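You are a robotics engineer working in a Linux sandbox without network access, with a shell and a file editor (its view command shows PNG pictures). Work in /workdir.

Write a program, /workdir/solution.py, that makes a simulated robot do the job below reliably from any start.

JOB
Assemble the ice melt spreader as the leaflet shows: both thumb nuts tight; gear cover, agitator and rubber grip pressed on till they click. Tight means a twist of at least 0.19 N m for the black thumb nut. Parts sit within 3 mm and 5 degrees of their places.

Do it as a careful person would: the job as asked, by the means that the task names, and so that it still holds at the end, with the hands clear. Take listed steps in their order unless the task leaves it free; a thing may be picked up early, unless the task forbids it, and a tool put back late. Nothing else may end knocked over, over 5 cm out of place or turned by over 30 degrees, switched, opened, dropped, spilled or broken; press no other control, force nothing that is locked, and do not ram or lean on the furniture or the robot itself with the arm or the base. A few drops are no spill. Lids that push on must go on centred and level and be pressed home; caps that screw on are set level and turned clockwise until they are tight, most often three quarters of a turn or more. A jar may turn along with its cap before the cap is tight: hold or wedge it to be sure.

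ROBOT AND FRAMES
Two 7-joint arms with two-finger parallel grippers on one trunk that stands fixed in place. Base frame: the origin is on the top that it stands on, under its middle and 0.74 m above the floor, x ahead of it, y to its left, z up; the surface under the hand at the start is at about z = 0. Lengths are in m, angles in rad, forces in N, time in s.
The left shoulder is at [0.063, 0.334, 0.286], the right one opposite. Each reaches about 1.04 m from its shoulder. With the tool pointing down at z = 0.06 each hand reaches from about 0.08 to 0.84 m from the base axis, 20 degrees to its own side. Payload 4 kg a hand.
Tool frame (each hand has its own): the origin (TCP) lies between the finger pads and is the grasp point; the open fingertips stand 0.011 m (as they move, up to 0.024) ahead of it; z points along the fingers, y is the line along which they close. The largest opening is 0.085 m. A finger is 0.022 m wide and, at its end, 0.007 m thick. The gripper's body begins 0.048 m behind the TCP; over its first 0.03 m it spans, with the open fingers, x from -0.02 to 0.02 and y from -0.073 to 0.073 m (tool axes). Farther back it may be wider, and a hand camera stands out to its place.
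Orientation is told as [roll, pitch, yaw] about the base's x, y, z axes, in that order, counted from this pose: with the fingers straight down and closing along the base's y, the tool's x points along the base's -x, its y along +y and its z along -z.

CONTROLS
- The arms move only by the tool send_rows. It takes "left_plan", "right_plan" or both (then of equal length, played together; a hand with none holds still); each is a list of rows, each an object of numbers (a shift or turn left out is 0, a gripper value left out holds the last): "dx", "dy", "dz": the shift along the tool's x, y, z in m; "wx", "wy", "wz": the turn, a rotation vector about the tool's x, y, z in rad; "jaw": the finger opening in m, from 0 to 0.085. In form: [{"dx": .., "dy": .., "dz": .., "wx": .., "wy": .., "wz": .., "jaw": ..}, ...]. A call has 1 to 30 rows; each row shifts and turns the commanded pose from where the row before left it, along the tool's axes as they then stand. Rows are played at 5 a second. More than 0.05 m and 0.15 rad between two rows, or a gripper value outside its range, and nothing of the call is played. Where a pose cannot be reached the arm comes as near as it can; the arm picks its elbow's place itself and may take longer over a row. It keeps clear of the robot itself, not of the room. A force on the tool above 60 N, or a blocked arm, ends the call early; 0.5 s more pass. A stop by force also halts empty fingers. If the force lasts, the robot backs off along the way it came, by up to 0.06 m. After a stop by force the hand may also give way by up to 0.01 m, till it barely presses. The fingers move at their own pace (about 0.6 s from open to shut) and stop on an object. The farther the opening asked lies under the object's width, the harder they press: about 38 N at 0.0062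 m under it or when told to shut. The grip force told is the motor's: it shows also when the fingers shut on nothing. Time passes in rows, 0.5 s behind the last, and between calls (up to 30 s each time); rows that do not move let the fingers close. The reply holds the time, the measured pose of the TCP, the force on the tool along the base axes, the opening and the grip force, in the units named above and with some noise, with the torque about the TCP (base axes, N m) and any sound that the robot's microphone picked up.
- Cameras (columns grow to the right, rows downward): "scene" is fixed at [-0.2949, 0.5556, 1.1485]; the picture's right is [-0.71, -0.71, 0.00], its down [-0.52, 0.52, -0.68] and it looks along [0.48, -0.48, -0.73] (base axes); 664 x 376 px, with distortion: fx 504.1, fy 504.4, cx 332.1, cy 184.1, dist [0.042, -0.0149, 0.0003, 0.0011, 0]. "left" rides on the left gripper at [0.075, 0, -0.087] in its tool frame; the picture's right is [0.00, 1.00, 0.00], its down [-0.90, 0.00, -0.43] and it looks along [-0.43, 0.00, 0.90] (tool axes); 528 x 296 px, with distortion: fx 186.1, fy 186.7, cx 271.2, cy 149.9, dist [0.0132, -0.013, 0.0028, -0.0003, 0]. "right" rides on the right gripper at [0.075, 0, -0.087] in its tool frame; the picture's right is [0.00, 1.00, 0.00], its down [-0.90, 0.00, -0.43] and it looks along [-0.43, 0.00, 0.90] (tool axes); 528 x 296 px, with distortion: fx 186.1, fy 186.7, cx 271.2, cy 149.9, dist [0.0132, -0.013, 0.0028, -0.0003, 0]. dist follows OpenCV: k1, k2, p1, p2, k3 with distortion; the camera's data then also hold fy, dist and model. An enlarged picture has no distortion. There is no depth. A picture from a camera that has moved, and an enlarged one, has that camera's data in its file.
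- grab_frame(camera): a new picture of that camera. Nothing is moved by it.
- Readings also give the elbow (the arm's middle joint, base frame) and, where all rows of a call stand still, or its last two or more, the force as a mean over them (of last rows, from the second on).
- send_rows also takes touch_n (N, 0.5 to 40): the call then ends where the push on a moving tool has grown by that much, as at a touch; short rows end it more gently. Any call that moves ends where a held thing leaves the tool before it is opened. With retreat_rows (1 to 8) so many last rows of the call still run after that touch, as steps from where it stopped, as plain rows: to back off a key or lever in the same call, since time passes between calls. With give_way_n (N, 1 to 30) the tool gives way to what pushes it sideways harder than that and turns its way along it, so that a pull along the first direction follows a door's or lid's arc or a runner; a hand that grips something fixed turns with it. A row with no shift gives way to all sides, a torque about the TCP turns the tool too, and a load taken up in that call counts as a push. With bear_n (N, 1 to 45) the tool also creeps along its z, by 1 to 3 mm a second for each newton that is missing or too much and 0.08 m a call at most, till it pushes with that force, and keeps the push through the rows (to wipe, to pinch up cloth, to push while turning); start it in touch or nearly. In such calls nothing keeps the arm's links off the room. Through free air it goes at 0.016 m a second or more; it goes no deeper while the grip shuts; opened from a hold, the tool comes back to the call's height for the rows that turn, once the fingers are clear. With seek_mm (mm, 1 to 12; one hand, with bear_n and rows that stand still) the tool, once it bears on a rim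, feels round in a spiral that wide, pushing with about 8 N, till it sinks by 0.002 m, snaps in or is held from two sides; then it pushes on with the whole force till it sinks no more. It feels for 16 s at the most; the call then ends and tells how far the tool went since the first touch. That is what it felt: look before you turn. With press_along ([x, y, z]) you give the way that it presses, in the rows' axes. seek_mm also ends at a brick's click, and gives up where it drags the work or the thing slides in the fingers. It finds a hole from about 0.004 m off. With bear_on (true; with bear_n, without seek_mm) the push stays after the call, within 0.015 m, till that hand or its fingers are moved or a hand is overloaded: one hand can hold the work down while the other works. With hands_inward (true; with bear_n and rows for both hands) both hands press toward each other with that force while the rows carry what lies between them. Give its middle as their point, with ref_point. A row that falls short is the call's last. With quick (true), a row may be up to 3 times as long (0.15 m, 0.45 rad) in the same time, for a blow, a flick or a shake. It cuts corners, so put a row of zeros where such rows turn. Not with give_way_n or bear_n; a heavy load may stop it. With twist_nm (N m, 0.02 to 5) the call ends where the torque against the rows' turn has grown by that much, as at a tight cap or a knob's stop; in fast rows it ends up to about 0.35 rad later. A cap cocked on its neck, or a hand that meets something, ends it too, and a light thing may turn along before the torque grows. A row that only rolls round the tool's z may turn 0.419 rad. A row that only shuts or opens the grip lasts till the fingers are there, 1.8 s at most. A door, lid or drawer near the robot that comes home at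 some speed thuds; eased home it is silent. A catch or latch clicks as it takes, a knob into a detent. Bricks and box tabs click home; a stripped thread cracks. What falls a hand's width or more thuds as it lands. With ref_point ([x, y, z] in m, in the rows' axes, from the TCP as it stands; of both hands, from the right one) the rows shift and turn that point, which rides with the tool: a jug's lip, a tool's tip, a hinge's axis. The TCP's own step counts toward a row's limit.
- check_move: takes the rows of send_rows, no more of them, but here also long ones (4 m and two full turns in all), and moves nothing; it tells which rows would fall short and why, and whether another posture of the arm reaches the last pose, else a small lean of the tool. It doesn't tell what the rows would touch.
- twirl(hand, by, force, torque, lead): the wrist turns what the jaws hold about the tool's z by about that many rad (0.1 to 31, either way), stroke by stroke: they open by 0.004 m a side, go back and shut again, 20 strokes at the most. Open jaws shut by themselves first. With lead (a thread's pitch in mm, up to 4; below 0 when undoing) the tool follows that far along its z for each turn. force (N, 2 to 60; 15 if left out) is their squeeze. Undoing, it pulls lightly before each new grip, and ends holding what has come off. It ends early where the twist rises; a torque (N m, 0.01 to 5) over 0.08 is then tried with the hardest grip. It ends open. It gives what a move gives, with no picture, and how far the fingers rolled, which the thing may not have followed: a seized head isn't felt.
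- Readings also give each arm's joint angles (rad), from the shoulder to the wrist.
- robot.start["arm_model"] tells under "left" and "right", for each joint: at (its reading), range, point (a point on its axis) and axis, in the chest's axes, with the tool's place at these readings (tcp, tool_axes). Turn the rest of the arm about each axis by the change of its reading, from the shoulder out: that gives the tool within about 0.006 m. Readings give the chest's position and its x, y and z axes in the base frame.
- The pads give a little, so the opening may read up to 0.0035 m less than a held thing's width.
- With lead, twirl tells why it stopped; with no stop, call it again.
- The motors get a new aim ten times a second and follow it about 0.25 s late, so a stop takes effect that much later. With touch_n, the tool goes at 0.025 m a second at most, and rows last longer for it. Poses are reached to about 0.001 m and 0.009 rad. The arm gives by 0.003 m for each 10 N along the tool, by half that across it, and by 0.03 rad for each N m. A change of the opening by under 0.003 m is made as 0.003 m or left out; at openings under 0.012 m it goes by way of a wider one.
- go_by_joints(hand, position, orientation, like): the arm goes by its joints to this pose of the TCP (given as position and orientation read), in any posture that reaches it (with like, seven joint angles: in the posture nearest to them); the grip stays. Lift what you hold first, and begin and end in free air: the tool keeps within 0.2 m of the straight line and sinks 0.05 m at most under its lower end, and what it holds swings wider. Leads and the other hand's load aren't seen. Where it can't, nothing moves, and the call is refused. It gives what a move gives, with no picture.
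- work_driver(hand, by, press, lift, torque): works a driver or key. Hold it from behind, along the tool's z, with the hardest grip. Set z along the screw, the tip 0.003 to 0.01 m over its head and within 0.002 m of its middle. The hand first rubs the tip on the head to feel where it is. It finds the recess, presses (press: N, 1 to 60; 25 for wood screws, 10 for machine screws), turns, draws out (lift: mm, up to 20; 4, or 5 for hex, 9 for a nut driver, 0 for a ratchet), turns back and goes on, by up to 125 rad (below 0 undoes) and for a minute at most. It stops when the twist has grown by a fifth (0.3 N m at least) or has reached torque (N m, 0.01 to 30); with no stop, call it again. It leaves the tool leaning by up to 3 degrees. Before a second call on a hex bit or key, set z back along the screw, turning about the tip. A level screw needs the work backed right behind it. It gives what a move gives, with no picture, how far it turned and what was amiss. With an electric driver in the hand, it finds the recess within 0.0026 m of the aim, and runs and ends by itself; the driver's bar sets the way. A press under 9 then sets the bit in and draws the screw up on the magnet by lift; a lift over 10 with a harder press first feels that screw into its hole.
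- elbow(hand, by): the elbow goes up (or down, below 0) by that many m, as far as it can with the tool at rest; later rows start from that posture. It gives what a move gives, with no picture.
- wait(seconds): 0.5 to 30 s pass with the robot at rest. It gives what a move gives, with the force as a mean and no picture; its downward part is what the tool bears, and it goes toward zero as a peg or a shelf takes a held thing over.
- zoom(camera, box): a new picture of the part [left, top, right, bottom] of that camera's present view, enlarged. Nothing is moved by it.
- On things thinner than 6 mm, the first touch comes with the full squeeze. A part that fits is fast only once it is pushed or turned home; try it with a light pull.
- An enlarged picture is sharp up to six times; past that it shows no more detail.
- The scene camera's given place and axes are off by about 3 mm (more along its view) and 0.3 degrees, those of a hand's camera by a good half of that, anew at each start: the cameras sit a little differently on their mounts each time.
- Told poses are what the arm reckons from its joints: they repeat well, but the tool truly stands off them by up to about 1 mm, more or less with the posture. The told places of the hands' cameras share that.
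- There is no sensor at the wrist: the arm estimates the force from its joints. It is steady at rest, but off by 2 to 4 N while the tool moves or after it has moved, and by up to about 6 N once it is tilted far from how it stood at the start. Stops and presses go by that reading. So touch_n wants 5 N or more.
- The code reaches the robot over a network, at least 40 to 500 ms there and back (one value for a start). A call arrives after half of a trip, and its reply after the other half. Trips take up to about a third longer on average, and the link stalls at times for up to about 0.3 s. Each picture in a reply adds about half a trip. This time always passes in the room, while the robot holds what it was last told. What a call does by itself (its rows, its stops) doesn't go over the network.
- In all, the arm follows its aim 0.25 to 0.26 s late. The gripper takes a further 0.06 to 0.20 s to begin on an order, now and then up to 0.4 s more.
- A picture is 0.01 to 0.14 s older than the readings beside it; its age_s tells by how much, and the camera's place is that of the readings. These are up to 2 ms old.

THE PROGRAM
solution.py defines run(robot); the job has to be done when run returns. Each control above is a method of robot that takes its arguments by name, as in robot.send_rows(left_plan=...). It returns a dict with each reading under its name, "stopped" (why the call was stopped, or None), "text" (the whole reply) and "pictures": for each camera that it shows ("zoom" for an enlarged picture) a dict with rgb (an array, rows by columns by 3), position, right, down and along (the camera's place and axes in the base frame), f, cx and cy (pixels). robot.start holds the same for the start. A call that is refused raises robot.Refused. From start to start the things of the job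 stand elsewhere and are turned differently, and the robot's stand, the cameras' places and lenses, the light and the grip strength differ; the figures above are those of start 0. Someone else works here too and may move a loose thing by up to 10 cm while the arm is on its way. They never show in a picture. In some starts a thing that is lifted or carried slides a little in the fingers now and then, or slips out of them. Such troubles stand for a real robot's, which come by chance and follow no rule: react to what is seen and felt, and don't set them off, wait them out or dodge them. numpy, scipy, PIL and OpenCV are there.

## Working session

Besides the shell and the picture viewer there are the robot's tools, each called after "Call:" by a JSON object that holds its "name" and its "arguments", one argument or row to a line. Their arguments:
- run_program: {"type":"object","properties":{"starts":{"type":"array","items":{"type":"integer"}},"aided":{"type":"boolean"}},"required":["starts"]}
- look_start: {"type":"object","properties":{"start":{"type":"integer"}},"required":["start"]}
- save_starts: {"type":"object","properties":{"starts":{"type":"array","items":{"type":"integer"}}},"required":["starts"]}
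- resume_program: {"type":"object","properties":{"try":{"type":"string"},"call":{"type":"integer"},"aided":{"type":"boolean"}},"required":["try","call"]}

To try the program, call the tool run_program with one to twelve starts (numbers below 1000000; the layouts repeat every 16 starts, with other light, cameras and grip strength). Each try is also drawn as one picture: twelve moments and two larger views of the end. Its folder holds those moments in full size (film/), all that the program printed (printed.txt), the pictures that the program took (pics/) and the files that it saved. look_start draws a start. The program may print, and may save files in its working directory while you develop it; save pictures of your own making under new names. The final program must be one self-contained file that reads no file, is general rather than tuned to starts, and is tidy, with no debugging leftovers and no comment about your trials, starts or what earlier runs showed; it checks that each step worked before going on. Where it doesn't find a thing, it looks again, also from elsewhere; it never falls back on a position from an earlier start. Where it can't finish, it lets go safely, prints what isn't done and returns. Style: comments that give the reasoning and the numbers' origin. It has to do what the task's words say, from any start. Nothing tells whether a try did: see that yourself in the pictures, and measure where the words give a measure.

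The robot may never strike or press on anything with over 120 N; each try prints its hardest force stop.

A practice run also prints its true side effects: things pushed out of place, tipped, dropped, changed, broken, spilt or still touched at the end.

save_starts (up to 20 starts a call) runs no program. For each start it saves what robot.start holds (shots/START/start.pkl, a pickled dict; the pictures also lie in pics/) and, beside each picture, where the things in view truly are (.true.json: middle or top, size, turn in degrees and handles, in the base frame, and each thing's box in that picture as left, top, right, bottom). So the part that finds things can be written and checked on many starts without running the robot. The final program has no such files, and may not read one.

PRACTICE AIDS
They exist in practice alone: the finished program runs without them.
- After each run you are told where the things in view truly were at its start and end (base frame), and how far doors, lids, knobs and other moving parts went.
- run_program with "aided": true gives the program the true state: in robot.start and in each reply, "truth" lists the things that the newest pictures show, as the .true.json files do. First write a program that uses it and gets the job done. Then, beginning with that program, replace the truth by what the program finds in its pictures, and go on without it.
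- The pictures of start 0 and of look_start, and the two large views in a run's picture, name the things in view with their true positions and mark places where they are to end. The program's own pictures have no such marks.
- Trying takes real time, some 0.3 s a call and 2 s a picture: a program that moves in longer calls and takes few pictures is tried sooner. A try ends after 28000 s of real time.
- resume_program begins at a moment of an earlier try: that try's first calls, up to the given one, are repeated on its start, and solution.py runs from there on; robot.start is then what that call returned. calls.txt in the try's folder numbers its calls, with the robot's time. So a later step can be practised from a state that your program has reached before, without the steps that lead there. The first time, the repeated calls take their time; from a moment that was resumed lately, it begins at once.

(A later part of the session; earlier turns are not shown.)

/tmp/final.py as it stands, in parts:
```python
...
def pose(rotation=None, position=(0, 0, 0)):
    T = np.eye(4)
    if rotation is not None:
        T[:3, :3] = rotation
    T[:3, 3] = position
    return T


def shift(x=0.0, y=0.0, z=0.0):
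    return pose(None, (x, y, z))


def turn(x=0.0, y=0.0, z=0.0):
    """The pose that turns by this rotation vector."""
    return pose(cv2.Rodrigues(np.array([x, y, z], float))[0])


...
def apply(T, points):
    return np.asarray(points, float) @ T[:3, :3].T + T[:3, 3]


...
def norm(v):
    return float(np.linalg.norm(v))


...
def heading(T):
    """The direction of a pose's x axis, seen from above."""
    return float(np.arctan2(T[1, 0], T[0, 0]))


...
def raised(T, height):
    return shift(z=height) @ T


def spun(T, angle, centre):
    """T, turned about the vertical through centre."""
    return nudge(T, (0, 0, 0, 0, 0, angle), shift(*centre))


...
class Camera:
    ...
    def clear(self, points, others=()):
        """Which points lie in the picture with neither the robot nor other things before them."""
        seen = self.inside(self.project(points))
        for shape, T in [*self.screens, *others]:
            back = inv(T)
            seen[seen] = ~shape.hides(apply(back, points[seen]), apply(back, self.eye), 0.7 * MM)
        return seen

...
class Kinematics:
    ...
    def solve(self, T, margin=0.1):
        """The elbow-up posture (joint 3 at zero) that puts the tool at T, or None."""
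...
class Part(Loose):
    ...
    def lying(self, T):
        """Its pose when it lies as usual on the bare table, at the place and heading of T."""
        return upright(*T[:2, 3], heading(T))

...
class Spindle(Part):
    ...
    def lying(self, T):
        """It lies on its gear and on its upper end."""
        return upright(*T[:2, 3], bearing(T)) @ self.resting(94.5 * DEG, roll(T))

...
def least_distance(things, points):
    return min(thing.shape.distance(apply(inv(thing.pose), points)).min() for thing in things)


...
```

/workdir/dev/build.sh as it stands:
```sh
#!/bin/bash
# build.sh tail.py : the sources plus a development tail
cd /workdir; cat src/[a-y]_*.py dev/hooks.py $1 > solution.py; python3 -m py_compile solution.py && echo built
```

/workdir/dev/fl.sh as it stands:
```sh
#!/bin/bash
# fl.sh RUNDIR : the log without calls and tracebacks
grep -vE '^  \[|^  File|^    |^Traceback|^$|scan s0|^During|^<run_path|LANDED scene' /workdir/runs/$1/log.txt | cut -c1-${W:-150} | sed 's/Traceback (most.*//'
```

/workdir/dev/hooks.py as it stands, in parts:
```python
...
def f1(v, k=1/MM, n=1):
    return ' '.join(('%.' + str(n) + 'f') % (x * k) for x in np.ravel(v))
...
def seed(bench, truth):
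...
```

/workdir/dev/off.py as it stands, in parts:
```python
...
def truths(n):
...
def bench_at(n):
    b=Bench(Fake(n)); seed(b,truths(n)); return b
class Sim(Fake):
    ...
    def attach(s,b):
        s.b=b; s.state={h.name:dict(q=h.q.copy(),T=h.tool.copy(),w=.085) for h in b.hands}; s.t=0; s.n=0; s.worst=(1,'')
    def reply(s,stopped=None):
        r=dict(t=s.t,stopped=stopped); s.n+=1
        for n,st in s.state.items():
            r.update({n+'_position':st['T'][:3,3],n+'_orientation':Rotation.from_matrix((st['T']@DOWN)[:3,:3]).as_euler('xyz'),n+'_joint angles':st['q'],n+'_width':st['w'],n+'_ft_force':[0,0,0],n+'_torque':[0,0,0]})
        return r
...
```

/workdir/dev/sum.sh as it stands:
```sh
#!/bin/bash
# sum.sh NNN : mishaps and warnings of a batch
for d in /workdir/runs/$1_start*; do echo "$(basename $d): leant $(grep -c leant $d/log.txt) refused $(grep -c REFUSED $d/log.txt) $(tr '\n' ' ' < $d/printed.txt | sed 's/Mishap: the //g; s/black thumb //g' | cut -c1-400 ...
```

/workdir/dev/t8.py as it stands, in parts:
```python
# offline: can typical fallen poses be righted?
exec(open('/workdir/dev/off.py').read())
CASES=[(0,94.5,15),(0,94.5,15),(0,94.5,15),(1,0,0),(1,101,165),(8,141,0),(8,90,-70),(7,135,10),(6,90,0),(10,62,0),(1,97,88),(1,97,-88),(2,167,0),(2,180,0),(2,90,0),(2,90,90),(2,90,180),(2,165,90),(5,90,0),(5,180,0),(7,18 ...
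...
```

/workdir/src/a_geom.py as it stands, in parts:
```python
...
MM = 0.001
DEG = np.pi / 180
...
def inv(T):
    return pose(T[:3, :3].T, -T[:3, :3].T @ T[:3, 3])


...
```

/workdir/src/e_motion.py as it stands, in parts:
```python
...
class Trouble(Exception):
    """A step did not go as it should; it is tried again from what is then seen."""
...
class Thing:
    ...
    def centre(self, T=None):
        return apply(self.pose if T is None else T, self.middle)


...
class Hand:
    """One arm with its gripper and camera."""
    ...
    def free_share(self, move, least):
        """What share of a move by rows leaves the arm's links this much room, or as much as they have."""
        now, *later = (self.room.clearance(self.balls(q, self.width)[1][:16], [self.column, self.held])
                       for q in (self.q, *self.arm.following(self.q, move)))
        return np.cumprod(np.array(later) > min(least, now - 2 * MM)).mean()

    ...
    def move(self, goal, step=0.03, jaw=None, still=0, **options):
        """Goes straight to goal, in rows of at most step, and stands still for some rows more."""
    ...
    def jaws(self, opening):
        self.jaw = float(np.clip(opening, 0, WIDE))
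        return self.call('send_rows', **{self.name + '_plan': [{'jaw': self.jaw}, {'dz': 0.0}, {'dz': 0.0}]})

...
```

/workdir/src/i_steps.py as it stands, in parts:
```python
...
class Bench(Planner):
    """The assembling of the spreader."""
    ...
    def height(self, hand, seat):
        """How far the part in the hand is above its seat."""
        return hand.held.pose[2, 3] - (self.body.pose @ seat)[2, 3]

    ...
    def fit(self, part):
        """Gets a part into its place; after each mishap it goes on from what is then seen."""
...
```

```bash
cd /workdir; cat > dev/dry.py <<'EOF'
# offline: the whole job on made-up layouts, with ideal sensing. usage: dry.py first last
exec(open('/workdir/dev/off.py').read())
QUIET = len(sys.argv) > 2
EVENTS = []
def say(*a):
    if str(a[0]).startswith(('==', 'stand', 'STUCK')): EVENTS.append(' '.join(map(str, a)))
def log(*a):
    if a[0] == 'MISHAP': EVENTS.append('MISHAP ' + str(a[1]) + ' @ ' + ' '.join(l.split(', in ')[-1] for l in a[2].split('\n') if ', in ' in l))
def trace(*a): pass
def note(*a, **k): pass
def print_(*a): pass
Hand.look = lambda self, *a, **k: None
Hand.calibrate = lambda self: None
class Sim2(Sim):
    def elbow(s, **k): return s.reply()
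    def send_rows(s, **k):
        h = [h for h in s.b.hands if h.name + '_plan' in k][0]; st = s.state[h.name]
        for row in k[h.name + '_plan']:
            T = st['T'] @ shift(*[row.get(a, 0) for a in ('dx', 'dy', 'dz')]) @ turn(*[row.get(a, 0) for a in ('wx', 'wy', 'wz')])
            q = h.arm.solve(T, 0.0)
            if q is None or np.abs(q - st['q']).max() > 1.2: return s.reply()
            st['q'], st['T'] = q, T
            if 'jaw' in row: st['w'] = max(row['jaw'], s.b.closing); s.b.closing = 0
        return s.reply()
class Dry(Bench):
    closing = 0
    def fit_body(self, *a, **k): pass
    def fit_spindle(self, *a): pass
    def fit_part(self, part, views, radius):
        if radius == 2 * MM: self.closing = self.width
    def grip(self, hand, part, grasp):
        self.width = grasp.width; Bench.grip(self, hand, part, grasp)
    def fit_hold(self, *a): pass
    def sight(self, *a): pass
    def look_at_body(self, *a): return []
    def take(self, hand, part, grasp):
        self.grip(hand, part, grasp)
        hand.held, hand.hold, hand.grasp, part.fitted = part, inv(hand.tool) @ part.pose, grasp, None
        hand.first_hold = hand.hold
    def put_in(self, hand, part, seat):
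        self.seat = seat; Bench.put_in(self, hand, part, seat)
    def set_down(self, hand, T):
        self.seat = None; self.down = T; Bench.set_down(self, hand, T)
    def hook_on(self, hand, cover, seat):
        hand.move(raised(hand.aim, -self.height(hand, seat) + 0.003))
    def lower(self, hand, depth, force=6, step=1.5 * MM):
        room = self.height(hand, self.seat) if self.seat is not None else hand.held.pose[2, 3] - self.down[2, 3]
        hand.move(raised(hand.aim, -min(depth, room)), step=0.01)
        if force >= 20: hand.held.clicked = True
        return depth > room
    def measure(self, hand, part, seat, sure=0):
        part.pose, part.fitted = self.body.pose @ seat, seat
        return np.zeros(3), np.zeros(3)
    def screw_down(self, hand, nut):
        hand.jaws(nut.width + 14 * MM)
        for a in (-1.2, 2.4, -1.2):
            if hand.free_share(turn(z=a), 10 * MM) < 1: EVENTS.append('TIGHT ROLL %.1f' % hand.free_share(turn(z=a), 10 * MM))
            hand.move(hand.aim @ turn(z=a))
    def drag(self, part): raise Trouble('drag')
BASE = [bench_at(n) for n in range(16)]
def made_up(rng):
    n = int(rng.integers(16)); r = Sim2(n); b = Dry(r); seed(b, truths(n)); r.attach(b)
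    L = b.leaflet.pose = shift(*rng.uniform(-0.015, 0.015, 2)) @ b.leaflet.pose
    things = [b.body, b.rest, b.holder] + b.parts[1:]
    for t in things: t.pose = None
    b.parts[0].pose = None
    for t in things:
        i = b.room.things.index(t)
        for attempt in range(300):
            o = BASE[int(rng.integers(16))]; src = o.room.things[i].pose
            if src is None or o.leaflet.pose is None: continue
            T = L @ inv(o.leaflet.pose) @ src
            T = shift(*rng.uniform(-0.02, 0.02, 2)) @ spun(T, rng.uniform(0, 6.3) * (t is not b.rest), t.centre(T))
            if t is b.parts[1]:
                T = t.lying(T)
                if rng.random() < 0.15: T = b.rest.pose @ inv(BASE[1].rest.pose) @ BASE[1].parts[1].pose; break
            c = t.centre(T)
            reach = [norm((c - h.arm.shoulder)[:2]) for h in b.hands]
            if min(reach) > 0.72 or c[0] < 0.04: continue
            if least_distance([k for k in b.room.things if k.pose is not None], apply(T, t.outline)) > (0.045 if attempt < 200 else 0.025): break
        t.pose, t.lost = T, False
    b.parts[0].pose = b.holder.pose @ shift(z=0.005); b.parts[0].lost = False
    b.room.wall = L @ shift(0.12)
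    return n, b
import io
for k in range(int(sys.argv[1]), int(sys.argv[-1]) + 1):
    t = time.time(); EVENTS.clear(); n, b = made_up(np.random.default_rng(k)); result = 'ok'; B = b.body.pose
    with contextlib.redirect_stdout(io.StringIO()):
        try:
            for p in b.parts: b.fit(p)
        except Trouble as e: result = 'FAIL ' + p.name + ': ' + str(e)
        except Exception as e: result = 'CRASH ' + traceback.format_exc()
    costs = [float(e.split('cost ')[1].split()[0]) for e in EVENTS if 'cost' in e and 'carried' not in e]
    bad = collections.Counter(e for e in EVENTS if e.startswith(('MISHAP', 'TIGHT')))
    print(k, 'stand', n, 'body', f1(b.body.centre(B)[:2], n=0), '%.0f' % (heading(B) / DEG), result, 'max %.1f' % max(costs or [0]), 'push' * any(e.startswith('stand') and 'None' not in e for e in EVENTS), dict(bad) or '', '%.0fs' % (time.time() - t), flush=True)
    if not QUIET: print('\n'.join(EVENTS))
EOF
time python3 dev/dry.py 0
```

```text
0 stand 13 body 387 -396 -136 ok max 3.1   24s
== gear spindle: right, tilt 0 cost 0.4
== gear crank: right, tilt 20 cost 2.8
== gear cover: right, tilt 20 cost 3.1
== spinner disc: right, tilt 0 cost 0.6
== hopper deck: right, tilt 0 cost 0.6
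== black thumb nut: right, tilt 0 cost 1.7
== black thumb nut: carried by right, tilts 30 30 w 25 cost 2.0 to 400 0 lean 0 -> 0
== black thumb nut: right, tilt 0 cost 1.3
== flow disc: left, tilt 30 cost 2.8
== agitator: right, tilt 0 cost 0.8
== rubber grip: right, tilt 25 cost 1.6
== hopper: right, tilt 0 cost 0.0
== lump sieve: right, tilt 0 cost 0.3
real	0m25.559s
user	0m24.938s
sys	0m0.094s
```

```bash
cd /workdir; rm -rf bak/src_v2; cp -r src bak/src_v2; dev/build.sh dev/tail0.py; (OMP_NUM_THREADS=1 nohup python3 dev/dry.py 1 80 > /tmp/dry1.txt 2>&1 &)
```

```text
built
```

Call:
{"name": "run_program", "arguments": {
  "starts": [360,361,362,363,364,365,366,367,368,369,370,371]
}}

```text
start 360: the program ran to its end; ended at 1612 s after 798 calls; force stops 0; side effects: none; picture: runs/084_start360/film.png
truly, at the start (base frame, m): spreader body middle [0.4, -0.126, 0.061], turned 60.0 degrees; gear spindle middle [0.259, 0.079, 0.064], turned -11.0 degrees; gear crank middle [0.652, -0.151, 0.038], turned -42.0 degrees; spinner disc middle [0.214, -0.038, 0.011], turned 120.0 degrees; hopper deck middle [0.228, 0.262, 0.009], turned -122.0 degrees; flow disc middle [0.189, -0.16, 0.01], turned -36.0 degrees; hopper middle [0.53, -0.308, 0.04], turned 169.0 degrees; lump sieve middle [0.237, -0.413, 0.012], turned 33.0 degrees; gear cover middle [0.211, -0.259, 0.018], turned -144.0 degrees; black thumb nut middle [0.169, 0.046, 0.008], turned 26.0 degrees; black thumb nut middle [0.347, 0.039, 0.008], turned -102.0 degrees; agitator middle [0.477, -0.429, 0.009], turned -39.0 degrees; rubber grip middle [0.793, -0.18, 0.015], turned -105.0 degrees; spreader leaflet middle [0.53, 0.138, 0.133], turned -45.0 degrees; spindle holder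 middle [0.259, 0.079, 0.008], turned -11.0 degrees; crank rest middle [0.642, -0.142, 0.027], turned -42.0 degrees
truly, at the end (base frame, m): spreader body middle [0.4, -0.125, 0.061], turned 61.0 degrees; gear spindle middle [0.413, -0.102, 0.084], turned -29.0 degrees; gear crank middle [0.442, -0.049, 0.038], turned 62.0 degrees; spinner disc middle [0.413, -0.102, 0.097], turned -29.0 degrees; hopper deck middle [0.413, -0.102, 0.118], turned 61.0 degrees; flow disc middle [0.413, -0.102, 0.123], turned 61.0 degrees; hopper middle [0.413, -0.102, 0.154], turned -152.0 degrees; lump sieve middle [0.413, -0.102, 0.184], turned 61.0 degrees; gear cover middle [0.416, -0.096, 0.068], turned 61.0 degrees; black thumb nut middle [0.403, -0.037, 0.121], turned 94.0 degrees; black thumb nut middle [0.423, -0.167, 0.121], turned -92.0 degrees; agitator middle [0.413, -0.102, 0.142], turned 61.0 degrees; rubber grip middle [0.363, -0.193, 0.073], turned -54.0 degrees; spreader leaflet middle [0.53, 0.138, 0.133], turned -45.0 degrees; crank rest middle [0.642, -0.142, 0.027], turned -42.0 degrees; spindle holder middle [0.259, 0.079, 0.008], turned -11.0 degrees
Mishap: the spreader body is not where it was.
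Mishap: the rubber grip does not go on.
The spreader is assembled.

start 361: the program ran to its end; ended at 1420 s after 668 calls; force stops 0; side effects: none; picture: runs/084_start361/film.png
truly, at the start (base frame, m): spreader body middle [0.353, -0.068, 0.061], turned 4.0 degrees; gear spindle middle [0.465, 0.05, 0.064], turned -124.0 degrees; gear crank middle [0.324, -0.373, 0.025], turned -153.0 degrees; spinner disc middle [0.235, 0.106, 0.011], turned -106.0 degrees; hopper deck middle [0.535, 0.25, 0.009], turned -144.0 degrees; flow disc middle [0.369, 0.186, 0.01], turned 39.0 degrees; hopper middle [0.542, -0.5, 0.04], turned -125.0 degrees; lump sieve middle [0.192, -0.513, 0.012], turned -13.0 degrees; gear cover middle [0.177, -0.13, 0.018], turned 79.0 degrees; black thumb nut middle [0.527, -0.076, 0.008], turned 162.0 degrees; black thumb nut middle [0.485, -0.17, 0.008], turned 38.0 degrees; agitator middle [0.459, -0.241, 0.009], turned -176.0 degrees; rubber grip middle [0.284, -0.17, 0.015], turned 2.0 degrees; spindle holder middle [0.465, 0.05, 0.008], turned -124.0 degrees; crank rest middle [0.51, -0.297, 0.027], turned -90.0 degrees; spreader leaflet middle [0.674, -0.1, 0.133], turned -90.0 degrees
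truly, at the end (base frame, m): spreader body middle [0.352, -0.063, 0.061], turned 0.0 degrees; gear spindle middle [0.378, -0.063, 0.084], turned -150.0 degrees; gear crank middle [0.438, -0.063, 0.038], turned 0.0 degrees; spinner disc middle [0.378, -0.063, 0.097], turned -90.0 degrees; hopper deck middle [0.378, -0.063, 0.118], turned 180.0 degrees; flow disc middle [0.378, -0.063, 0.123], turned -180.0 degrees; hopper middle [0.378, -0.063, 0.154], turned -10.0 degrees; lump sieve middle [0.378, -0.063, 0.184], turned 0.0 degrees; gear cover middle [0.385, -0.063, 0.068], turned 0.0 degrees; black thumb nut middle [0.43, -0.024, 0.121], turned 111.0 degrees; black thumb nut middle [0.326, -0.103, 0.121], turned -44.0 degrees; agitator middle [0.378, -0.063, 0.142], turned -1.0 degrees; rubber grip middle [0.274, -0.063, 0.073], turned 119.0 degrees; spindle holder middle [0.465, 0.05, 0.008], turned -124.0 degrees; spreader leaflet middle [0.674, -0.1, 0.133], turned -90.0 degrees; crank rest middle [0.51, -0.297, 0.027], turned -90.0 degrees
The spreader is assembled.

start 362: the program ran to its end; ended at 1785 s after 751 calls; force stops 0; side effects: none; picture: runs/084_start362/film.png
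truly, at the start (base frame, m): spreader body middle [0.4, -0.168, 0.061], turned -109.0 degrees; gear spindle middle [0.503, 0.039, 0.064], turned -86.0 degrees; gear crank middle [0.199, -0.24, 0.025], turned 175.0 degrees; spinner disc middle [0.221, 0.18, 0.011], turned 71.0 degrees; hopper deck middle [0.406, 0.196, 0.009], turned 63.0 degrees; flow disc middle [0.229, -0.009, 0.01], turned 118.0 degrees; hopper middle [0.634, -0.573, 0.04], turned 59.0 degrees; lump sieve middle [0.36, -0.553, 0.012], turned 31.0 degrees; gear cover middle [0.402, 0.003, 0.018], turned 26.0 degrees; black thumb nut middle [0.374, -0.342, 0.008], turned -139.0 degrees; black thumb nut middle [0.181, -0.164, 0.008], turned 174.0 degrees; agitator middle [0.241, -0.37, 0.009], turned 122.0 degrees; rubber grip middle [0.475, -0.227, 0.015], turned 14.0 degrees; spreader leaflet middle [0.663, -0.104, 0.133], turned -90.0 degrees; spindle holder middle [0.503, 0.039, 0.008], turned -86.0 degrees; crank rest middle [0.51, -0.347, 0.027], turned -90.0 degrees
truly, at the end (base frame, m): spreader body middle [0.398, -0.169, 0.061], turned -112.0 degrees; gear crank middle [0.365, -0.248, 0.038], turned -113.0 degrees; spinner disc middle [0.389, -0.193, 0.097], turned 68.0 degrees; hopper deck middle [0.388, -0.193, 0.118], turned -113.0 degrees; flow disc middle [0.389, -0.193, 0.123], turned 67.0 degrees; hopper middle [0.389, -0.193, 0.154], turned -67.0 degrees; lump sieve middle [0.389, -0.193, 0.184], turned 98.0 degrees; gear cover middle [0.386, -0.2, 0.068], turned -112.0 degrees; black thumb nut middle [0.371, -0.13, 0.121], turned 79.0 degrees; agitator middle [0.388, -0.193, 0.142], turned 68.0 degrees; rubber grip middle [0.428, -0.097, 0.073], turned 111.0 degrees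; crank rest middle [0.51, -0.347, 0.027], turned -90.0 degrees; spreader leaflet middle [0.663, -0.104, 0.133], turned -90.0 degrees; spindle holder middle [0.503, 0.038, 0.008], turned -86.0 degrees
The spreader is assembled.

start 363: the program ran to its end; ended at 1728 s after 751 calls; force stops 0; side effects: none; picture: runs/084_start363/film.png
truly, at the start (base frame, m): spreader body middle [0.44, 0.129, 0.061], turned 118.0 degrees; gear spindle middle [0.499, 0.389, 0.064], turned -72.0 degrees; gear crank middle [0.458, -0.052, 0.038], turned -69.0 degrees; spinner disc middle [0.206, 0.519, 0.011], turned 6.0 degrees; hopper deck middle [0.575, 0.587, 0.009], turned -111.0 degrees; flow disc middle [0.261, 0.406, 0.01], turned 63.0 degrees; hopper middle [0.461, -0.27, 0.04], turned -90.0 degrees; lump sieve middle [0.24, 0.022, 0.012], turned 89.0 degrees; gear cover middle [0.227, 0.278, 0.018], turned 73.0 degrees; black thumb nut middle [0.307, 0.169, 0.008], turned -27.0 degrees; black thumb nut middle [0.377, -0.017, 0.008], turned 126.0 degrees; agitator middle [0.33, -0.186, 0.009], turned -79.0 degrees; rubber grip middle [0.209, 0.161, 0.015], turned 164.0 degrees; spindle holder middle [0.499, 0.389, 0.008], turned -72.0 degrees; crank rest middle [0.453, -0.04, 0.027], turned -69.0 degrees; spreader leaflet middle [0.667, 0.135, 0.133], turned -89.0 degrees
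truly, at the end (base frame, m): spreader body middle [0.436, 0.128, 0.061], turned 114.0 degrees; gear crank middle [0.402, 0.206, 0.038], turned 114.0 degrees; spinner disc middle [0.426, 0.152, 0.097], turned -65.0 degrees; hopper deck middle [0.426, 0.152, 0.118], turned -66.0 degrees; flow disc middle [0.426, 0.152, 0.123], turned 113.0 degrees; hopper middle [0.426, 0.152, 0.154], turned 129.0 degrees; lump sieve middle [0.425, 0.151, 0.184], turned 114.0 degrees; gear cover middle [0.423, 0.158, 0.068], turned 114.0 degrees; black thumb nut middle [0.483, 0.12, 0.121], turned -67.0 degrees; black thumb nut middle [0.368, 0.183, 0.121], turned 170.0 degrees; agitator middle [0.425, 0.152, 0.142], turned 113.0 degrees; rubber grip middle [0.467, 0.056, 0.073], turned -83.0 degrees; spreader leaflet middle [0.667, 0.135, 0.133], turned -89.0 degrees; crank rest middle [0.453, -0.04, 0.027], turned -69.0 degrees; spindle holder middle [0.499, 0.389, 0.008], turned -72.0 degrees
Mishap: the black thumb nut is not where it was.
Mishap: the flow disc is turned.
The spreader is assembled.

start 364: the program ran to its end; ended at 1793 s after 865 calls; force stops 0; side effects: none; picture: runs/084_start364/film.png
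truly, at the start (base frame, m): spreader body middle [0.262, -0.124, 0.061], turned 66.0 degrees; gear spindle middle [0.166, 0.037, 0.064], turned -53.0 degrees; gear crank middle [0.296, -0.457, 0.025], turned -139.0 degrees; spinner disc middle [0.061, 0.172, 0.011], turned 125.0 degrees; hopper deck middle [0.237, 0.298, 0.009], turned -156.0 degrees; flow disc middle [0.407, -0.193, 0.01], turned -153.0 degrees; hopper middle [0.695, -0.384, 0.04], turned -156.0 degrees; lump sieve middle [0.525, -0.469, 0.012], turned -64.0 degrees; gear cover middle [0.098, -0.09, 0.018], turned 134.0 degrees; black thumb nut middle [0.171, -0.347, 0.008], turned -178.0 degrees; black thumb nut middle [0.404, -0.039, 0.008], turned 116.0 degrees; agitator middle [0.283, -0.282, 0.009], turned -91.0 degrees; rubber grip middle [0.461, -0.349, 0.015], turned -118.0 degrees; spreader leaflet middle [0.523, 0.06, 0.133], turned -44.0 degrees; crank rest middle [0.535, -0.168, 0.027], turned -45.0 degrees
truly, at the end (base frame, m): spreader body middle [0.262, -0.124, 0.061], turned 64.0 degrees; gear spindle middle [0.273, -0.1, 0.084], turned 124.0 degrees; gear crank middle [0.299, -0.047, 0.038], turned 64.0 degrees; spinner disc middle [0.273, -0.1, 0.097], turned -26.0 degrees; hopper deck middle [0.274, -0.101, 0.118], turned -116.0 degrees; flow disc middle [0.273, -0.1, 0.123], turned -114.0 degrees; hopper middle [0.273, -0.101, 0.154], turned 73.0 degrees; lump sieve middle [0.274, -0.1, 0.184], turned 5.0 degrees; gear cover middle [0.276, -0.094, 0.068], turned 64.0 degrees; black thumb nut middle [0.259, -0.036, 0.121], turned 160.0 degrees; black thumb nut middle [0.286, -0.165, 0.121], turned 27.0 degrees; agitator middle [0.273, -0.1, 0.142], turned -116.0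 degrees; rubber grip middle [0.228, -0.194, 0.073], turned -56.0 degrees; spindle holder middle [0.165, 0.037, 0.008], turned -53.0 degrees; spreader leaflet middle [0.523, 0.06, 0.133], turned -44.0 degrees; crank rest middle [0.535, -0.168, 0.027], turned -45.0 degrees
Mishap: the spinner disc is not where it was.
Mishap: the rubber grip lies the other way round.
Mishap: the rubber grip lies the other way round.
Mishap: the rubber grip does not go on.
The spreader is assembled.

start 365: the program ran to its end; ended at 838 s after 441 calls; force stops 0; side effects: none; picture: runs/084_start365/film.png
truly, at the start (base frame, m): spreader body middle [0.265, -0.3, 0.061], turned 3.0 degrees; gear spindle middle [0.543, -0.023, 0.064], turned -121.0 degrees; gear crank middle [0.189, -0.394, 0.025], turned 179.0 degrees; spinner disc middle [0.254, 0.085, 0.011], turned 139.0 degrees; hopper deck middle [0.409, 0.108, 0.009], turned 175.0 degrees; flow disc middle [0.371, -0.019, 0.01], turned -125.0 degrees; hopper middle [0.576, -0.663, 0.04], turned -145.0 degrees; lump sieve middle [0.28, -0.572, 0.012], turned -119.0 degrees; gear cover middle [0.35, -0.119, 0.018], turned 40.0 degrees; black thumb nut middle [0.21, -0.035, 0.008], turned -33.0 degrees; black thumb nut middle [0.444, -0.147, 0.008], turned 119.0 degrees; agitator middle [0.492, -0.208, 0.009], turned 102.0 degrees; rubber grip middle [0.423, -0.482, 0.015], turned -84.0 degrees; crank rest middle [0.51, -0.447, 0.027], turned -90.0 degrees; spreader leaflet middle [0.671, -0.313, 0.133], turned -86.0 degrees; spindle holder middle [0.543, -0.023, 0.008], turned -121.0 degrees
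truly, at the end (base frame, m): spreader body middle [0.287, -0.363, 0.061], turned -72.0 degrees; gear spindle middle [0.295, -0.387, 0.084], turned 137.0 degrees; gear crank middle [0.313, -0.445, 0.038], turned -72.0 degrees; spinner disc middle [0.295, -0.387, 0.097], turned -162.0 degrees; hopper deck middle [0.294, -0.387, 0.119], turned -72.0 degrees; flow disc middle [0.371, -0.019, 0.01], turned -125.0 degrees; hopper middle [0.576, -0.663, 0.04], turned -145.0 degrees; lump sieve middle [0.28, -0.572, 0.012], turned -119.0 degrees; gear cover middle [0.297, -0.394, 0.068], turned -72.0 degrees; black thumb nut middle [0.21, -0.035, 0.008], turned -33.0 degrees; black thumb nut middle [0.241, -0.35, 0.121], turned 2.0 degrees; agitator middle [0.492, -0.208, 0.009], turned 102.0 degrees; rubber grip middle [0.423, -0.482, 0.015], turned -84.0 degrees; crank rest middle [0.51, -0.447, 0.027], turned -90.0 degrees
Mishap: the spreader body is not where it was.
Mishap: no hand can bring the black thumb nut to its place.
Mishap: no hand can bring the black thumb nut to its place.
Mishap: no hand can bring the black thumb nut to its place.
Mishap: no hand can bring the black thumb nut to its place.
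Mishap: no hand can bring the black thumb nut to its place.
Mishap: no hand can bring the black thumb nut to its place.
Mishap: no hand can bring the black thumb nut to its place.
Mishap: no hand can bring the black thumb nut to its place.
Mishap: no hand can bring the black thumb nut to its place.
Mishap: no hand can bring the black thumb nut to its place.
Mishap: no hand can bring the black thumb nut to its place.
Given up, as no hand can bring the black thumb nut to its place. Not fitted: black thumb nut, black thumb nut, flow disc, agitator, rubber grip, hopper, lump sieve.

start 366: the program ran to its end; ended at 1875 s after 892 calls; force stops 0; side effects: none; picture: runs/084_start366/film.png
truly, at the start (base frame, m): spreader body middle [0.299, -0.155, 0.061], turned -34.0 degrees; gear spindle middle [0.307, 0.055, 0.064], turned -69.0 degrees; gear crank middle [0.382, -0.559, 0.025], turned -141.0 degrees; spinner disc middle [0.166, -0.048, 0.011], turned -131.0 degrees; hopper deck middle [0.096, 0.133, 0.009], turned -179.0 degrees; flow disc middle [0.509, -0.168, 0.01], turned 179.0 degrees; hopper middle [0.726, -0.342, 0.04], turned -35.0 degrees; lump sieve middle [0.537, -0.507, 0.012], turned -112.0 degrees; gear cover middle [0.08, -0.132, 0.018], turned 59.0 degrees; black thumb nut middle [0.286, -0.338, 0.008], turned -28.0 degrees; black thumb nut middle [0.321, -0.419, 0.008], turned -126.0 degrees; agitator middle [0.443, -0.13, 0.009], turned 110.0 degrees; rubber grip middle [0.385, -0.393, 0.015], turned -53.0 degrees; spreader leaflet middle [0.555, 0.029, 0.133], turned -45.0 degrees; spindle holder middle [0.307, 0.055, 0.008], turned -69.0 degrees; crank rest middle [0.606, -0.238, 0.027], turned -45.0 degrees
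truly, at the end (base frame, m): spreader body middle [0.301, -0.154, 0.061], turned -35.0 degrees; gear spindle middle [0.322, -0.169, 0.084], turned 54.0 degrees; gear crank middle [0.371, -0.203, 0.038], turned -34.0 degrees; spinner disc middle [0.322, -0.169, 0.097], turned 145.0 degrees; hopper deck middle [0.321, -0.17, 0.118], turned 145.0 degrees; flow disc middle [0.322, -0.169, 0.123], turned 145.0 degrees; hopper middle [0.322, -0.17, 0.154], turned 170.0 degrees; lump sieve middle [0.322, -0.17, 0.184], turned 115.0 degrees; gear cover middle [0.328, -0.173, 0.068], turned -35.0 degrees; black thumb nut middle [0.387, -0.166, 0.121], turned 63.0 degrees; black thumb nut middle [0.256, -0.172, 0.121], turned -133.0 degrees; agitator middle [0.322, -0.169, 0.142], turned 145.0 degrees; rubber grip middle [0.236, -0.11, 0.073], turned 100.0 degrees; spindle holder middle [0.307, 0.055, 0.008], turned -69.0 degrees; spreader leaflet middle [0.555, 0.029, 0.133], turned -45.0 degrees; crank rest middle [0.606, -0.238, 0.027], turned -45.0 degrees
Mishap: the gear spindle has slipped out.
Mishap: the gear spindle is turned.
Mishap: the gear cover has slipped out.
Mishap: the hopper is not where it was.
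The spreader is assembled.

start 367: the program ran to its end; ended at 1586 s after 782 calls; force stops 0; side effects: none; picture: runs/084_start367/film.png
truly, at the start (base frame, m): spreader body middle [0.169, 0.162, 0.061], turned 121.0 degrees; gear spindle middle [0.404, 0.359, 0.064], turned -91.0 degrees; gear crank middle [0.274, -0.107, 0.025], turned 106.0 degrees; spinner disc middle [0.202, 0.586, 0.011], turned 117.0 degrees; hopper deck middle [0.471, 0.49, 0.009], turned -84.0 degrees; flow disc middle [0.368, 0.214, 0.01], turned -112.0 degrees; hopper middle [0.343, -0.313, 0.04], turned -72.0 degrees; lump sieve middle [0.062, -0.153, 0.012], turned -90.0 degrees; gear cover middle [0.177, 0.338, 0.018], turned 88.0 degrees; black thumb nut middle [0.224, 0.008, 0.008], turned -38.0 degrees; black thumb nut middle [0.204, 0.443, 0.008], turned 111.0 degrees; agitator middle [0.301, 0.109, 0.009], turned 124.0 degrees; rubber grip middle [0.31, -0.013, 0.015], turned 0.0 degrees; crank rest middle [0.41, -0.047, 0.027], turned -90.0 degrees; spreader leaflet middle [0.572, 0.15, 0.133], turned -92.0 degrees; spindle holder middle [0.404, 0.359, 0.008], turned -91.0 degrees
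truly, at the end (base frame, m): spreader body middle [0.167, 0.16, 0.061], turned 169.0 degrees; gear spindle middle [0.141, 0.164, 0.084], turned -29.0 degrees; gear crank middle [0.083, 0.175, 0.038], turned 170.0 degrees; spinner disc middle [0.141, 0.165, 0.097], turned -10.0 degrees; hopper deck middle [0.142, 0.164, 0.118], turned 169.0 degrees; flow disc middle [0.141, 0.165, 0.123], turned 170.0 degrees; hopper middle [0.141, 0.164, 0.154], turned 179.0 degrees; lump sieve middle [0.141, 0.164, 0.184], turned -71.0 degrees; gear cover middle [0.134, 0.166, 0.068], turned 169.0 degrees; black thumb nut middle [0.2, 0.194, 0.121], turned 17.0 degrees; black thumb nut middle [0.083, 0.135, 0.121], turned -38.0 degrees; agitator middle [0.141, 0.164, 0.142], turned 169.0 degrees; rubber grip middle [0.244, 0.145, 0.073], turned 3.0 degrees; spindle holder middle [0.404, 0.359, 0.008], turned -91.0 degrees; crank rest middle [0.41, -0.047, 0.027], turned -90.0 degrees
Mishap: the agitator is turned.
The spreader is assembled.

start 368: the program ran to its end; ended at 1594 s after 759 calls; force stops 0; side effects: none; picture: runs/084_start368/film.png
truly, at the start (base frame, m): spreader body middle [0.309, -0.196, 0.061], turned -92.0 degrees; gear spindle middle [0.467, -0.07, 0.064], turned -58.0 degrees; gear crank middle [0.263, -0.377, 0.025], turned 137.0 degrees; spinner disc middle [0.167, 0.142, 0.011], turned 95.0 degrees; hopper deck middle [0.501, 0.118, 0.009], turned 27.0 degrees; flow disc middle [0.347, -0.012, 0.01], turned 160.0 degrees; hopper middle [0.523, -0.592, 0.04], turned 112.0 degrees; lump sieve middle [0.305, -0.511, 0.012], turned -122.0 degrees; gear cover middle [0.242, 0.029, 0.018], turned 12.0 degrees; black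 thumb nut middle [0.502, -0.167, 0.008], turned 109.0 degrees; black thumb nut middle [0.139, -0.34, 0.008], turned -110.0 degrees; agitator middle [0.432, -0.142, 0.009], turned -160.0 degrees; rubber grip middle [0.216, -0.149, 0.015], turned -89.0 degrees; crank rest middle [0.46, -0.397, 0.027], turned -90.0 degrees; spindle holder middle [0.467, -0.07, 0.008], turned -58.0 degrees; spreader leaflet middle [0.633, -0.212, 0.133], turned -90.0 degrees
truly, at the end (base frame, m): spreader body middle [0.323, -0.196, 0.061], turned -103.0 degrees; gear spindle middle [0.317, -0.222, 0.084], turned 168.0 degrees; gear crank middle [0.304, -0.28, 0.038], turned -103.0 degrees; spinner disc middle [0.317, -0.222, 0.097], turned -13.0 degrees; hopper deck middle [0.317, -0.222, 0.118], turned 77.0 degrees; flow disc middle [0.317, -0.222, 0.123], turned -103.0 degrees; hopper middle [0.317, -0.222, 0.154], turned -52.0 degrees; lump sieve middle [0.317, -0.221, 0.184], turned -72.0 degrees; gear cover middle [0.316, -0.228, 0.068], turned -103.0 degrees; black thumb nut middle [0.289, -0.162, 0.121], turned -174.0 degrees; black thumb nut middle [0.345, -0.281, 0.121], turned -156.0 degrees; agitator middle [0.317, -0.222, 0.142], turned -102.0 degrees; rubber grip middle [0.34, -0.12, 0.073], turned 88.0 degrees; spindle holder middle [0.467, -0.07, 0.008], turned -58.0 degrees; crank rest middle [0.46, -0.397, 0.027], turned -90.0 degrees; spreader leaflet middle [0.633, -0.212, 0.133], turned -90.0 degrees
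Mishap: the black thumb nut is not where it was.
Mishap: the lump sieve is turned.
The spreader is assembled.

start 369: the program ran to its end; ended at 1665 s after 831 calls; force stops 0; side effects: none; picture: runs/084_start369/film.png
truly, at the start (base frame, m): spreader body middle [0.43, -0.114, 0.061], turned 8.0 degrees; gear spindle middle [0.377, 0.18, 0.064], turned -91.0 degrees; gear crank middle [0.511, -0.264, 0.038], turned -86.0 degrees; spinner disc middle [0.336, 0.417, 0.011], turned -147.0 degrees; hopper deck middle [0.522, 0.261, 0.009], turned -8.0 degrees; flow disc middle [0.397, 0.038, 0.01], turned -37.0 degrees; hopper middle [0.571, -0.444, 0.04], turned -81.0 degrees; lump sieve middle [0.304, -0.509, 0.012], turned -154.0 degrees; gear cover middle [0.163, -0.013, 0.018], turned -54.0 degrees; black thumb nut middle [0.306, -0.009, 0.008], turned -158.0 degrees; black thumb nut middle [0.142, 0.163, 0.008], turned -104.0 degrees; agitator middle [0.222, -0.186, 0.009], turned 98.0 degrees; rubber grip middle [0.383, -0.334, 0.015], turned 41.0 degrees; spreader leaflet middle [0.666, -0.036, 0.133], turned -91.0 degrees; crank rest middle [0.51, -0.251, 0.027], turned -86.0 degrees; spindle holder middle [0.377, 0.18, 0.008], turned -91.0 degrees
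truly, at the end (base frame, m): spreader body middle [0.427, -0.112, 0.061], turned 2.0 degrees; gear spindle middle [0.453, -0.111, 0.084], turned 59.0 degrees; spinner disc middle [0.453, -0.111, 0.097], turned -89.0 degrees; hopper deck middle [0.453, -0.111, 0.118], turned -178.0 degrees; flow disc middle [0.453, -0.111, 0.123], turned 3.0 degrees; hopper middle [0.453, -0.111, 0.154], turned -154.0 degrees; lump sieve middle [0.453, -0.11, 0.184], turned 2.0 degrees; gear cover middle [0.46, -0.111, 0.068], turned 2.0 degrees; black thumb nut middle [0.403, -0.153, 0.121], turned 125.0 degrees; black thumb nut middle [0.504, -0.07, 0.121], turned -121.0 degrees; agitator middle [0.453, -0.111, 0.142], turned -178.0 degrees; rubber grip middle [0.349, -0.115, 0.073], turned -164.0 degrees; spreader leaflet middle [0.666, -0.036, 0.133], turned -91.0 degrees; crank rest middle [0.51, -0.251, 0.027], turned -86.0 degrees; spindle holder middle [0.377, 0.18, 0.008], turned -91.0 degrees
Mishap: the spinner disc is turned.
Mishap: the right arm was stopped on its way: stopped (left hand): the held thing left the tool; the commanded pose is now the measured one.
Mishap: the hopper deck has slipped out.
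Mishap: the flow disc has slipped out.
The spreader is assembled.

start 370: the program ran to its end; ended at 1579 s after 658 calls; force stops 0; side effects: none; picture: runs/084_start370/film.png
truly, at the start (base frame, m): spreader body middle [0.373, -0.178, 0.061], turned 136.0 degrees; gear spindle middle [0.338, 0.029, 0.064], turned -47.0 degrees; gear crank middle [0.445, -0.347, 0.025], turned 31.0 degrees; spinner disc middle [0.071, 0.172, 0.011], turned -86.0 degrees; hopper deck middle [0.218, 0.238, 0.009], turned 158.0 degrees; flow disc middle [0.075, -0.097, 0.01], turned -39.0 degrees; hopper middle [0.688, -0.429, 0.04], turned 83.0 degrees; lump sieve middle [0.49, -0.629, 0.012], turned 161.0 degrees; gear cover middle [0.217, -0.021, 0.018], turned 88.0 degrees; black thumb nut middle [0.099, -0.189, 0.008], turned 57.0 degrees; black thumb nut middle [0.142, -0.063, 0.008], turned 25.0 degrees; agitator middle [0.369, -0.409, 0.009], turned -137.0 degrees; rubber grip middle [0.219, -0.361, 0.015], turned 9.0 degrees; spreader leaflet middle [0.526, 0.064, 0.133], turned -47.0 degrees; spindle holder middle [0.338, 0.029, 0.008], turned -47.0 degrees; crank rest middle [0.606, -0.238, 0.027], turned -45.0 degrees
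truly, at the end (base frame, m): spreader body middle [0.372, -0.176, 0.061], turned 134.0 degrees; gear spindle middle [0.353, -0.157, 0.084], turned 104.0 degrees; gear crank middle [0.312, -0.114, 0.038], turned 134.0 degrees; spinner disc middle [0.354, -0.157, 0.097], turned 44.0 degrees; hopper deck middle [0.354, -0.157, 0.118], turned -46.0 degrees; flow disc middle [0.354, -0.157, 0.123], turned -45.0 degrees; hopper middle [0.354, -0.156, 0.154], turned -53.0 degrees; lump sieve middle [0.354, -0.157, 0.184], turned 45.0 degrees; gear cover middle [0.349, -0.152, 0.068], turned 134.0 degrees; black thumb nut middle [0.418, -0.167, 0.121], turned -168.0 degrees; black thumb nut middle [0.289, -0.148, 0.121], turned -71.0 degrees; agitator middle [0.353, -0.157, 0.142], turned -46.0 degrees; rubber grip middle [0.426, -0.232, 0.073], turned -78.0 degrees; spindle holder middle [0.337, 0.029, 0.008], turned -47.0 degrees; spreader leaflet middle [0.526, 0.064, 0.133], turned -47.0 degrees; crank rest middle [0.606, -0.238, 0.027], turned -45.0 degrees
Mishap: the rubber grip lies the other way round.
The spreader is assembled.

start 371: the program ran to its end; ended at 1802 s after 899 calls; force stops 0; side effects: none; picture: runs/084_start371/film.png
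truly, at the start (base frame, m): spreader body middle [0.379, 0.228, 0.061], turned 114.0 degrees; gear spindle middle [0.451, 0.389, 0.064], turned -85.0 degrees; gear crank middle [0.385, -0.115, 0.025], turned 107.0 degrees; spinner disc middle [0.228, 0.533, 0.011], turned 73.0 degrees; hopper deck middle [0.403, 0.622, 0.009], turned 61.0 degrees; flow disc middle [0.299, 0.38, 0.01], turned -178.0 degrees; hopper middle [0.623, -0.199, 0.04], turned -109.0 degrees; lump sieve middle [0.221, -0.289, 0.012], turned -26.0 degrees; gear cover middle [0.149, 0.178, 0.018], turned 155.0 degrees; black thumb nut middle [0.211, 0.319, 0.008], turned 116.0 degrees; agitator middle [0.519, 0.053, 0.009], turned 11.0 degrees; rubber grip middle [0.481, -0.264, 0.015], turned -5.0 degrees; crank rest middle [0.51, -0.047, 0.027], turned -90.0 degrees; spreader leaflet middle [0.671, 0.138, 0.133], turned -90.0 degrees; spindle holder middle [0.451, 0.389, 0.008], turned -85.0 degrees
truly, at the end (base frame, m): spreader body middle [0.372, 0.227, 0.061], turned 89.0 degrees; gear crank middle [0.374, 0.313, 0.038], turned 88.0 degrees; spinner disc middle [0.372, 0.253, 0.097], turned 0.0 degrees; hopper deck middle [0.373, 0.253, 0.118], turned 89.0 degrees; flow disc middle [0.373, 0.253, 0.123], turned 88.0 degrees; hopper middle [0.372, 0.253, 0.154], turned -70.0 degrees; lump sieve middle [0.372, 0.253, 0.184], turned 179.0 degrees; gear cover middle [0.373, 0.26, 0.068], turned 89.0 degrees; black thumb nut middle [0.411, 0.2, 0.121], turned 119.0 degrees; black thumb nut middle [0.334, 0.306, 0.121], turned 74.0 degrees; agitator middle [0.372, 0.253, 0.142], turned -91.0 degrees; rubber grip middle [0.37, 0.149, 0.073], turned -138.0 degrees; spindle holder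 middle [0.451, 0.388, 0.008], turned -85.0 degrees; spreader leaflet middle [0.671, 0.138, 0.133], turned -90.0 degrees; crank rest middle [0.51, -0.047, 0.027], turned -90.0 degrees
Mishap: the gear crank has slipped out.
Mishap: the spinner disc is turned.
Mishap: the rubber grip has slipped out.
The spreader is assembled.
```

```bash
cd /workdir; dev/sum.sh 084 | cut -c1-60; cat /tmp/dry1.txt | cut -c1-330 | grep -v 'ok max [0-3]\.[0-9] *\(push\)\? *[0-9]*s$'; wc -l /tmp/dry1.txt
```

```text
084_start360: leant 0 refused 0 spreader body is not where i
084_start361: leant 0 refused 0 The spreader is assembled. 
084_start362: leant 0 refused 0 The spreader is assembled. 
084_start363: leant 0 refused 0 nut is not where it was. flo
084_start364: leant 0 refused 0 spinner disc is not where it
084_start365: leant 0 refused 0 spreader body is not where i
084_start366: leant 0 refused 1 gear spindle has slipped out
084_start367: leant 0 refused 0 agitator is turned. The spre
084_start368: leant 0 refused 0 nut is not where it was. lum
084_start369: leant 0 refused 0 spinner disc is turned. righ
084_start370: leant 0 refused 0 rubber grip lies the other w
084_start371: leant 0 refused 0 gear crank has slipped out. 
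10 stand 12 body 222 -221 -142 ok max 2.2 push {'MISHAP the right arm finds no free way @ fit install put_in put_in bring travel': 1} 88s
22 stand 12 body 375 -157 36 ok max 3.3  {'MISHAP the right arm finds no free way @ fit install fetch take grip grip travel': 3} 48s
25 stand 8 body 365 -138 -152 FAIL hopper deck: the right arm finds no free way max 1.2  {'MISHAP the right arm finds no free way @ fit install put_in put_in bring travel': 7, 'MISHAP the right arm finds no free way @ fit put_aside set_down set_down travel': 5} 374s
37 stand 2 body 374 -113 -38 ok max 1.8  {'TIGHT ROLL 0.8': 1} 19s
42 /tmp/dry1.txt
```

```bash
cd /workdir; W=150 dev/fl.sh 084_start365 | grep -v '^n[0-9]* \(gear\|spin\|hold\|gripped\|hopper\|black\|find\|scan\|pads\)\|^  [a-z]* 0\.\|lookout\|width' | awk '/^stand/{p=1} p' | awk '!/^n[0-9]* body/ || ($5>2||$5<-2||$6>2||$6<-2||$11>1.5||$11<-1.5)' | head -70
```

```text
(no output)
```

```bash
cd /workdir; W=150 dev/fl.sh 084_start365 | grep -v '^n[0-9]* \(gear\|spin\|hold\|gripped\|hopper\|black\|find\|scan\|pads\)\|^  [a-z]* 0\.\|lookout\|width' | awk '!/^n[0-9]* body/ || ($5>2||$5<-2||$6>2||$6<-2||$11>1.5||$11<-1.5)' | head -70; OMP_NUM_THREADS=1 timeout 500 python3 dev/dry.py 25 | cut -c1-220 | head -20
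```

```text
leaflet 0.54 676 -316 129 yaw 4
  flip lead 0.15 350 -119 19 yaw 40
  flip lead 0.04 423 -482 15 yaw -83
  flip lead 0.17 266 -300 61 yaw 3
== gear spindle: left, tilt 0 cost 0.5
  10 free h 5.3 off -0.3 -0.1 rot -0.1 0.3 0.0
seat h -0.0 off -0.2 0.0 rot -0.1 0.3 0.0
n42 check s0.99 d -0.6 -0.2 2.1 r 0.2 0.0 0.2
checked -0.6 -0.2 2.1 rot 0.2 0.0 0.2
== gear crank: carried by right, tilts 35 36 w 14 cost 3.4 to 520 99 lean 70 -> 69
== gear crank: right, tilt 1 cost 2.3
  12 free h 2.9 off 0.9 -0.2 rot -0.1 -0.1 -0.1
  seen h 2.9 off 0.7 -0.3 rot -0.3 -0.1 0.0
seat h 0.7 off 0.6 -0.6 rot -0.3 0.0 0.0
n57 check s0.86 d -0.1 -0.0 0.5 r 0.9 0.7 -0.4
checked -0.1 -0.1 0.5 rot 0.8 0.7 -0.4
== gear cover: right, tilt 20 cost 1.5
  flip lead 0.22 350 -119 19 yaw 40
  68 free h 65.1 off -0.0 0.1 rot 0.1 -0.2 -0.0
  seen h 13.3 off -0.9 1.0 rot 0.4 -0.4 0.3
  hooked h 1.2 off 0.7 0.1 rot -0.1 0.2 0.2
seat h 1.1 off 0.7 0.2 rot -0.1 0.0 0.3
pressed 20 True h 0.2 off 1.0 0.1 rot -0.1 0.3 0.3
n70 check s0.94 d 0.3 0.2 0.8 r 0.4 -0.6 -0.1
checked 0.3 0.2 0.8 rot 0.4 -0.6 -0.1
== spinner disc: left, tilt 0 cost 1.0
  56 free h 51.8 off 0.2 0.5 rot 0.0 0.3 -0.1
seat h -0.7 off 0.0 0.4 rot 0.0 0.3 -0.1
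n81 check s1.01 d -0.3 0.4 0.1 r -0.3 -0.3 -0.4
checked -0.3 0.3 0.1 rot -0.3 -0.3 -0.4
== hopper deck: left, tilt 0 cost 0.5
  32 free h 27.3 off 0.5 0.0 rot 0.1 0.2 0.1
  12 free h 6.8 off 0.1 0.3 rot 0.1 0.2 0.1
seat h 3.0 off 0.1 -0.2 rot -0.0 -0.3 0.2
n92 check s1.00 d 0.5 -0.6 -0.1 r 0.6 -0.1 0.2
checked 0.5 -0.6 -0.1 rot 0.6 -0.1 0.2
== black thumb nut: left, tilt 0 cost 1.9
  8 touch h 6.3 off -1.4 0.0 rot 0.1 0.3 0.0
n100 body s0.82 d -2.8 -3.5 0.3 r 0.0 -0.0 1.4
n101 check s0.79 d 1.0 -1.0 5.7 r -2.7 1.4 0.4
twirled None h 5.7 q 1.32 1.16 0.08 0.40 -0.07 1.58 -1.23
n102 body s0.84 d -2.1 -1.5 0.1 r 0.1 -0.0 1.5
n103 check s0.87 d 0.7 -0.6 2.5 r 0.6 0.8 0.0
twirled None h 2.5 q 1.32 1.18 0.07 0.37 -0.07 1.60 -1.22
n105 check s0.95 d 0.7 0.0 0.2 r -1.3 0.8 -0.0
twirled the twist at the wrist rose to the torqu h 0.2 q 1.32 1.16 0.06 0.41 -0.06 1.57 -1.23
grip 32 idle -0.02 twists 0.18 0.19 0.14 0.10 0.11 0.06 0.05 0.18 0.15 0.14 0.01 0.02 -0.09 -0.06 0.03 0.09 Fz 4
n106 body s0.18 d -14.8 -0.4 -0.2 r -0.0 0.1 12.8
MISHAP the spreader body is not where it was 
  flip lead 0.29 286 -362 61 yaw -72
MISHAP no hand can bring the black thumb nut to its place 
MISHAP no hand can bring the black thumb nut to its place 
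MISHAP no hand can bring the black thumb nut to its place 
MISHAP no hand can bring the black thumb nut to its place 
MISHAP no hand can bring the black thumb nut to its place 
MISHAP no hand can bring the black thumb nut to its place 
MISHAP no hand can bring the black thumb nut to its place 
MISHAP no hand can bring the black thumb nut to its place 
MISHAP no hand can bring the black thumb nut to its place 
MISHAP no hand can bring the black thumb nut to its place 
MISHAP no hand can bring the black thumb nut to its place 
25 stand 8 body 365 -138 -152 FAIL hopper deck: the right arm finds no free way max 1.2  {'MISHAP the right arm finds no free way @ fit install put_in put_in bring travel': 7, 'MISHAP the right arm finds no free way @ fi
== gear spindle: right, tilt 0 cost 0.3
== gear crank: carried by left, tilts 9 9 w 14 cost 0.7 to 361 -23 lean 69 -> 69
== gear crank: left, tilt 1 cost 0.6
== gear cover: left, tilt 20 cost 1.2
== spinner disc: right, tilt 0 cost 0.5
== hopper deck: right, tilt 0 cost 0.8
STUCK start 34.9 goal 33.9 spots 9 1.30 1.28 0.00 0.22 0.00 1.64 1.84 | 0.81 0.22 0.00 2.05 0.00 0.87 -1.63 | -0.00 -0.85 0.00 1.70 0.00 1.85 0.00
MISHAP the right arm finds no free way @ fit install put_in put_in bring travel
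STUCK start 34.9 goal 33.9 spots 9 1.30 1.29 0.00 0.20 0.00 1.66 1.84 | 0.81 0.22 0.00 2.05 0.00 0.87 -1.63 | -0.00 -0.85 0.00 1.70 0.00 1.85 0.00
MISHAP the right arm finds no free way @ fit install put_in put_in bring travel
STUCK start 34.9 goal 50.0 spots 9 1.30 1.29 0.00 0.20 0.00 1.66 1.84 | 1.03 0.52 0.00 1.84 0.00 0.78 -1.55 | -0.00 -0.85 0.00 1.70 0.00 1.85 0.00
MISHAP the right arm finds no free way @ fit put_aside set_down set_down travel
STUCK start 34.9 goal 33.9 spots 9 1.30 1.29 0.00 0.20 0.00 1.66 1.84 | 0.81 0.22 0.00 2.05 0.00 0.87 -1.63 | -0.00 -0.85 0.00 1.70 0.00 1.85 0.00
MISHAP the right arm finds no free way @ fit install put_in put_in bring travel
STUCK start 34.9 goal 50.0 spots 9 1.30 1.29 0.00 0.20 0.00 1.66 1.84 | 1.03 0.52 0.00 1.84 0.00 0.78 -1.55 | -0.00 -0.85 0.00 1.70 0.00 1.85 0.00
MISHAP the right arm finds no free way @ fit put_aside set_down set_down travel
STUCK start 34.9 goal 33.9 spots 9 1.30 1.29 0.00 0.20 0.00 1.66 1.84 | 0.81 0.22 0.00 2.05 0.00 0.87 -1.63 | -0.00 -0.85 0.00 1.70 0.00 1.85 0.00
MISHAP the right arm finds no free way @ fit install put_in put_in bring travel
STUCK start 34.9 goal 50.0 spots 9 1.30 1.29 0.00 0.20 0.00 1.66 1.84 | 1.03 0.52 0.00 1.84 0.00 0.78 -1.55 | -0.00 -0.85 0.00 1.70 0.00 1.85 0.00
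```

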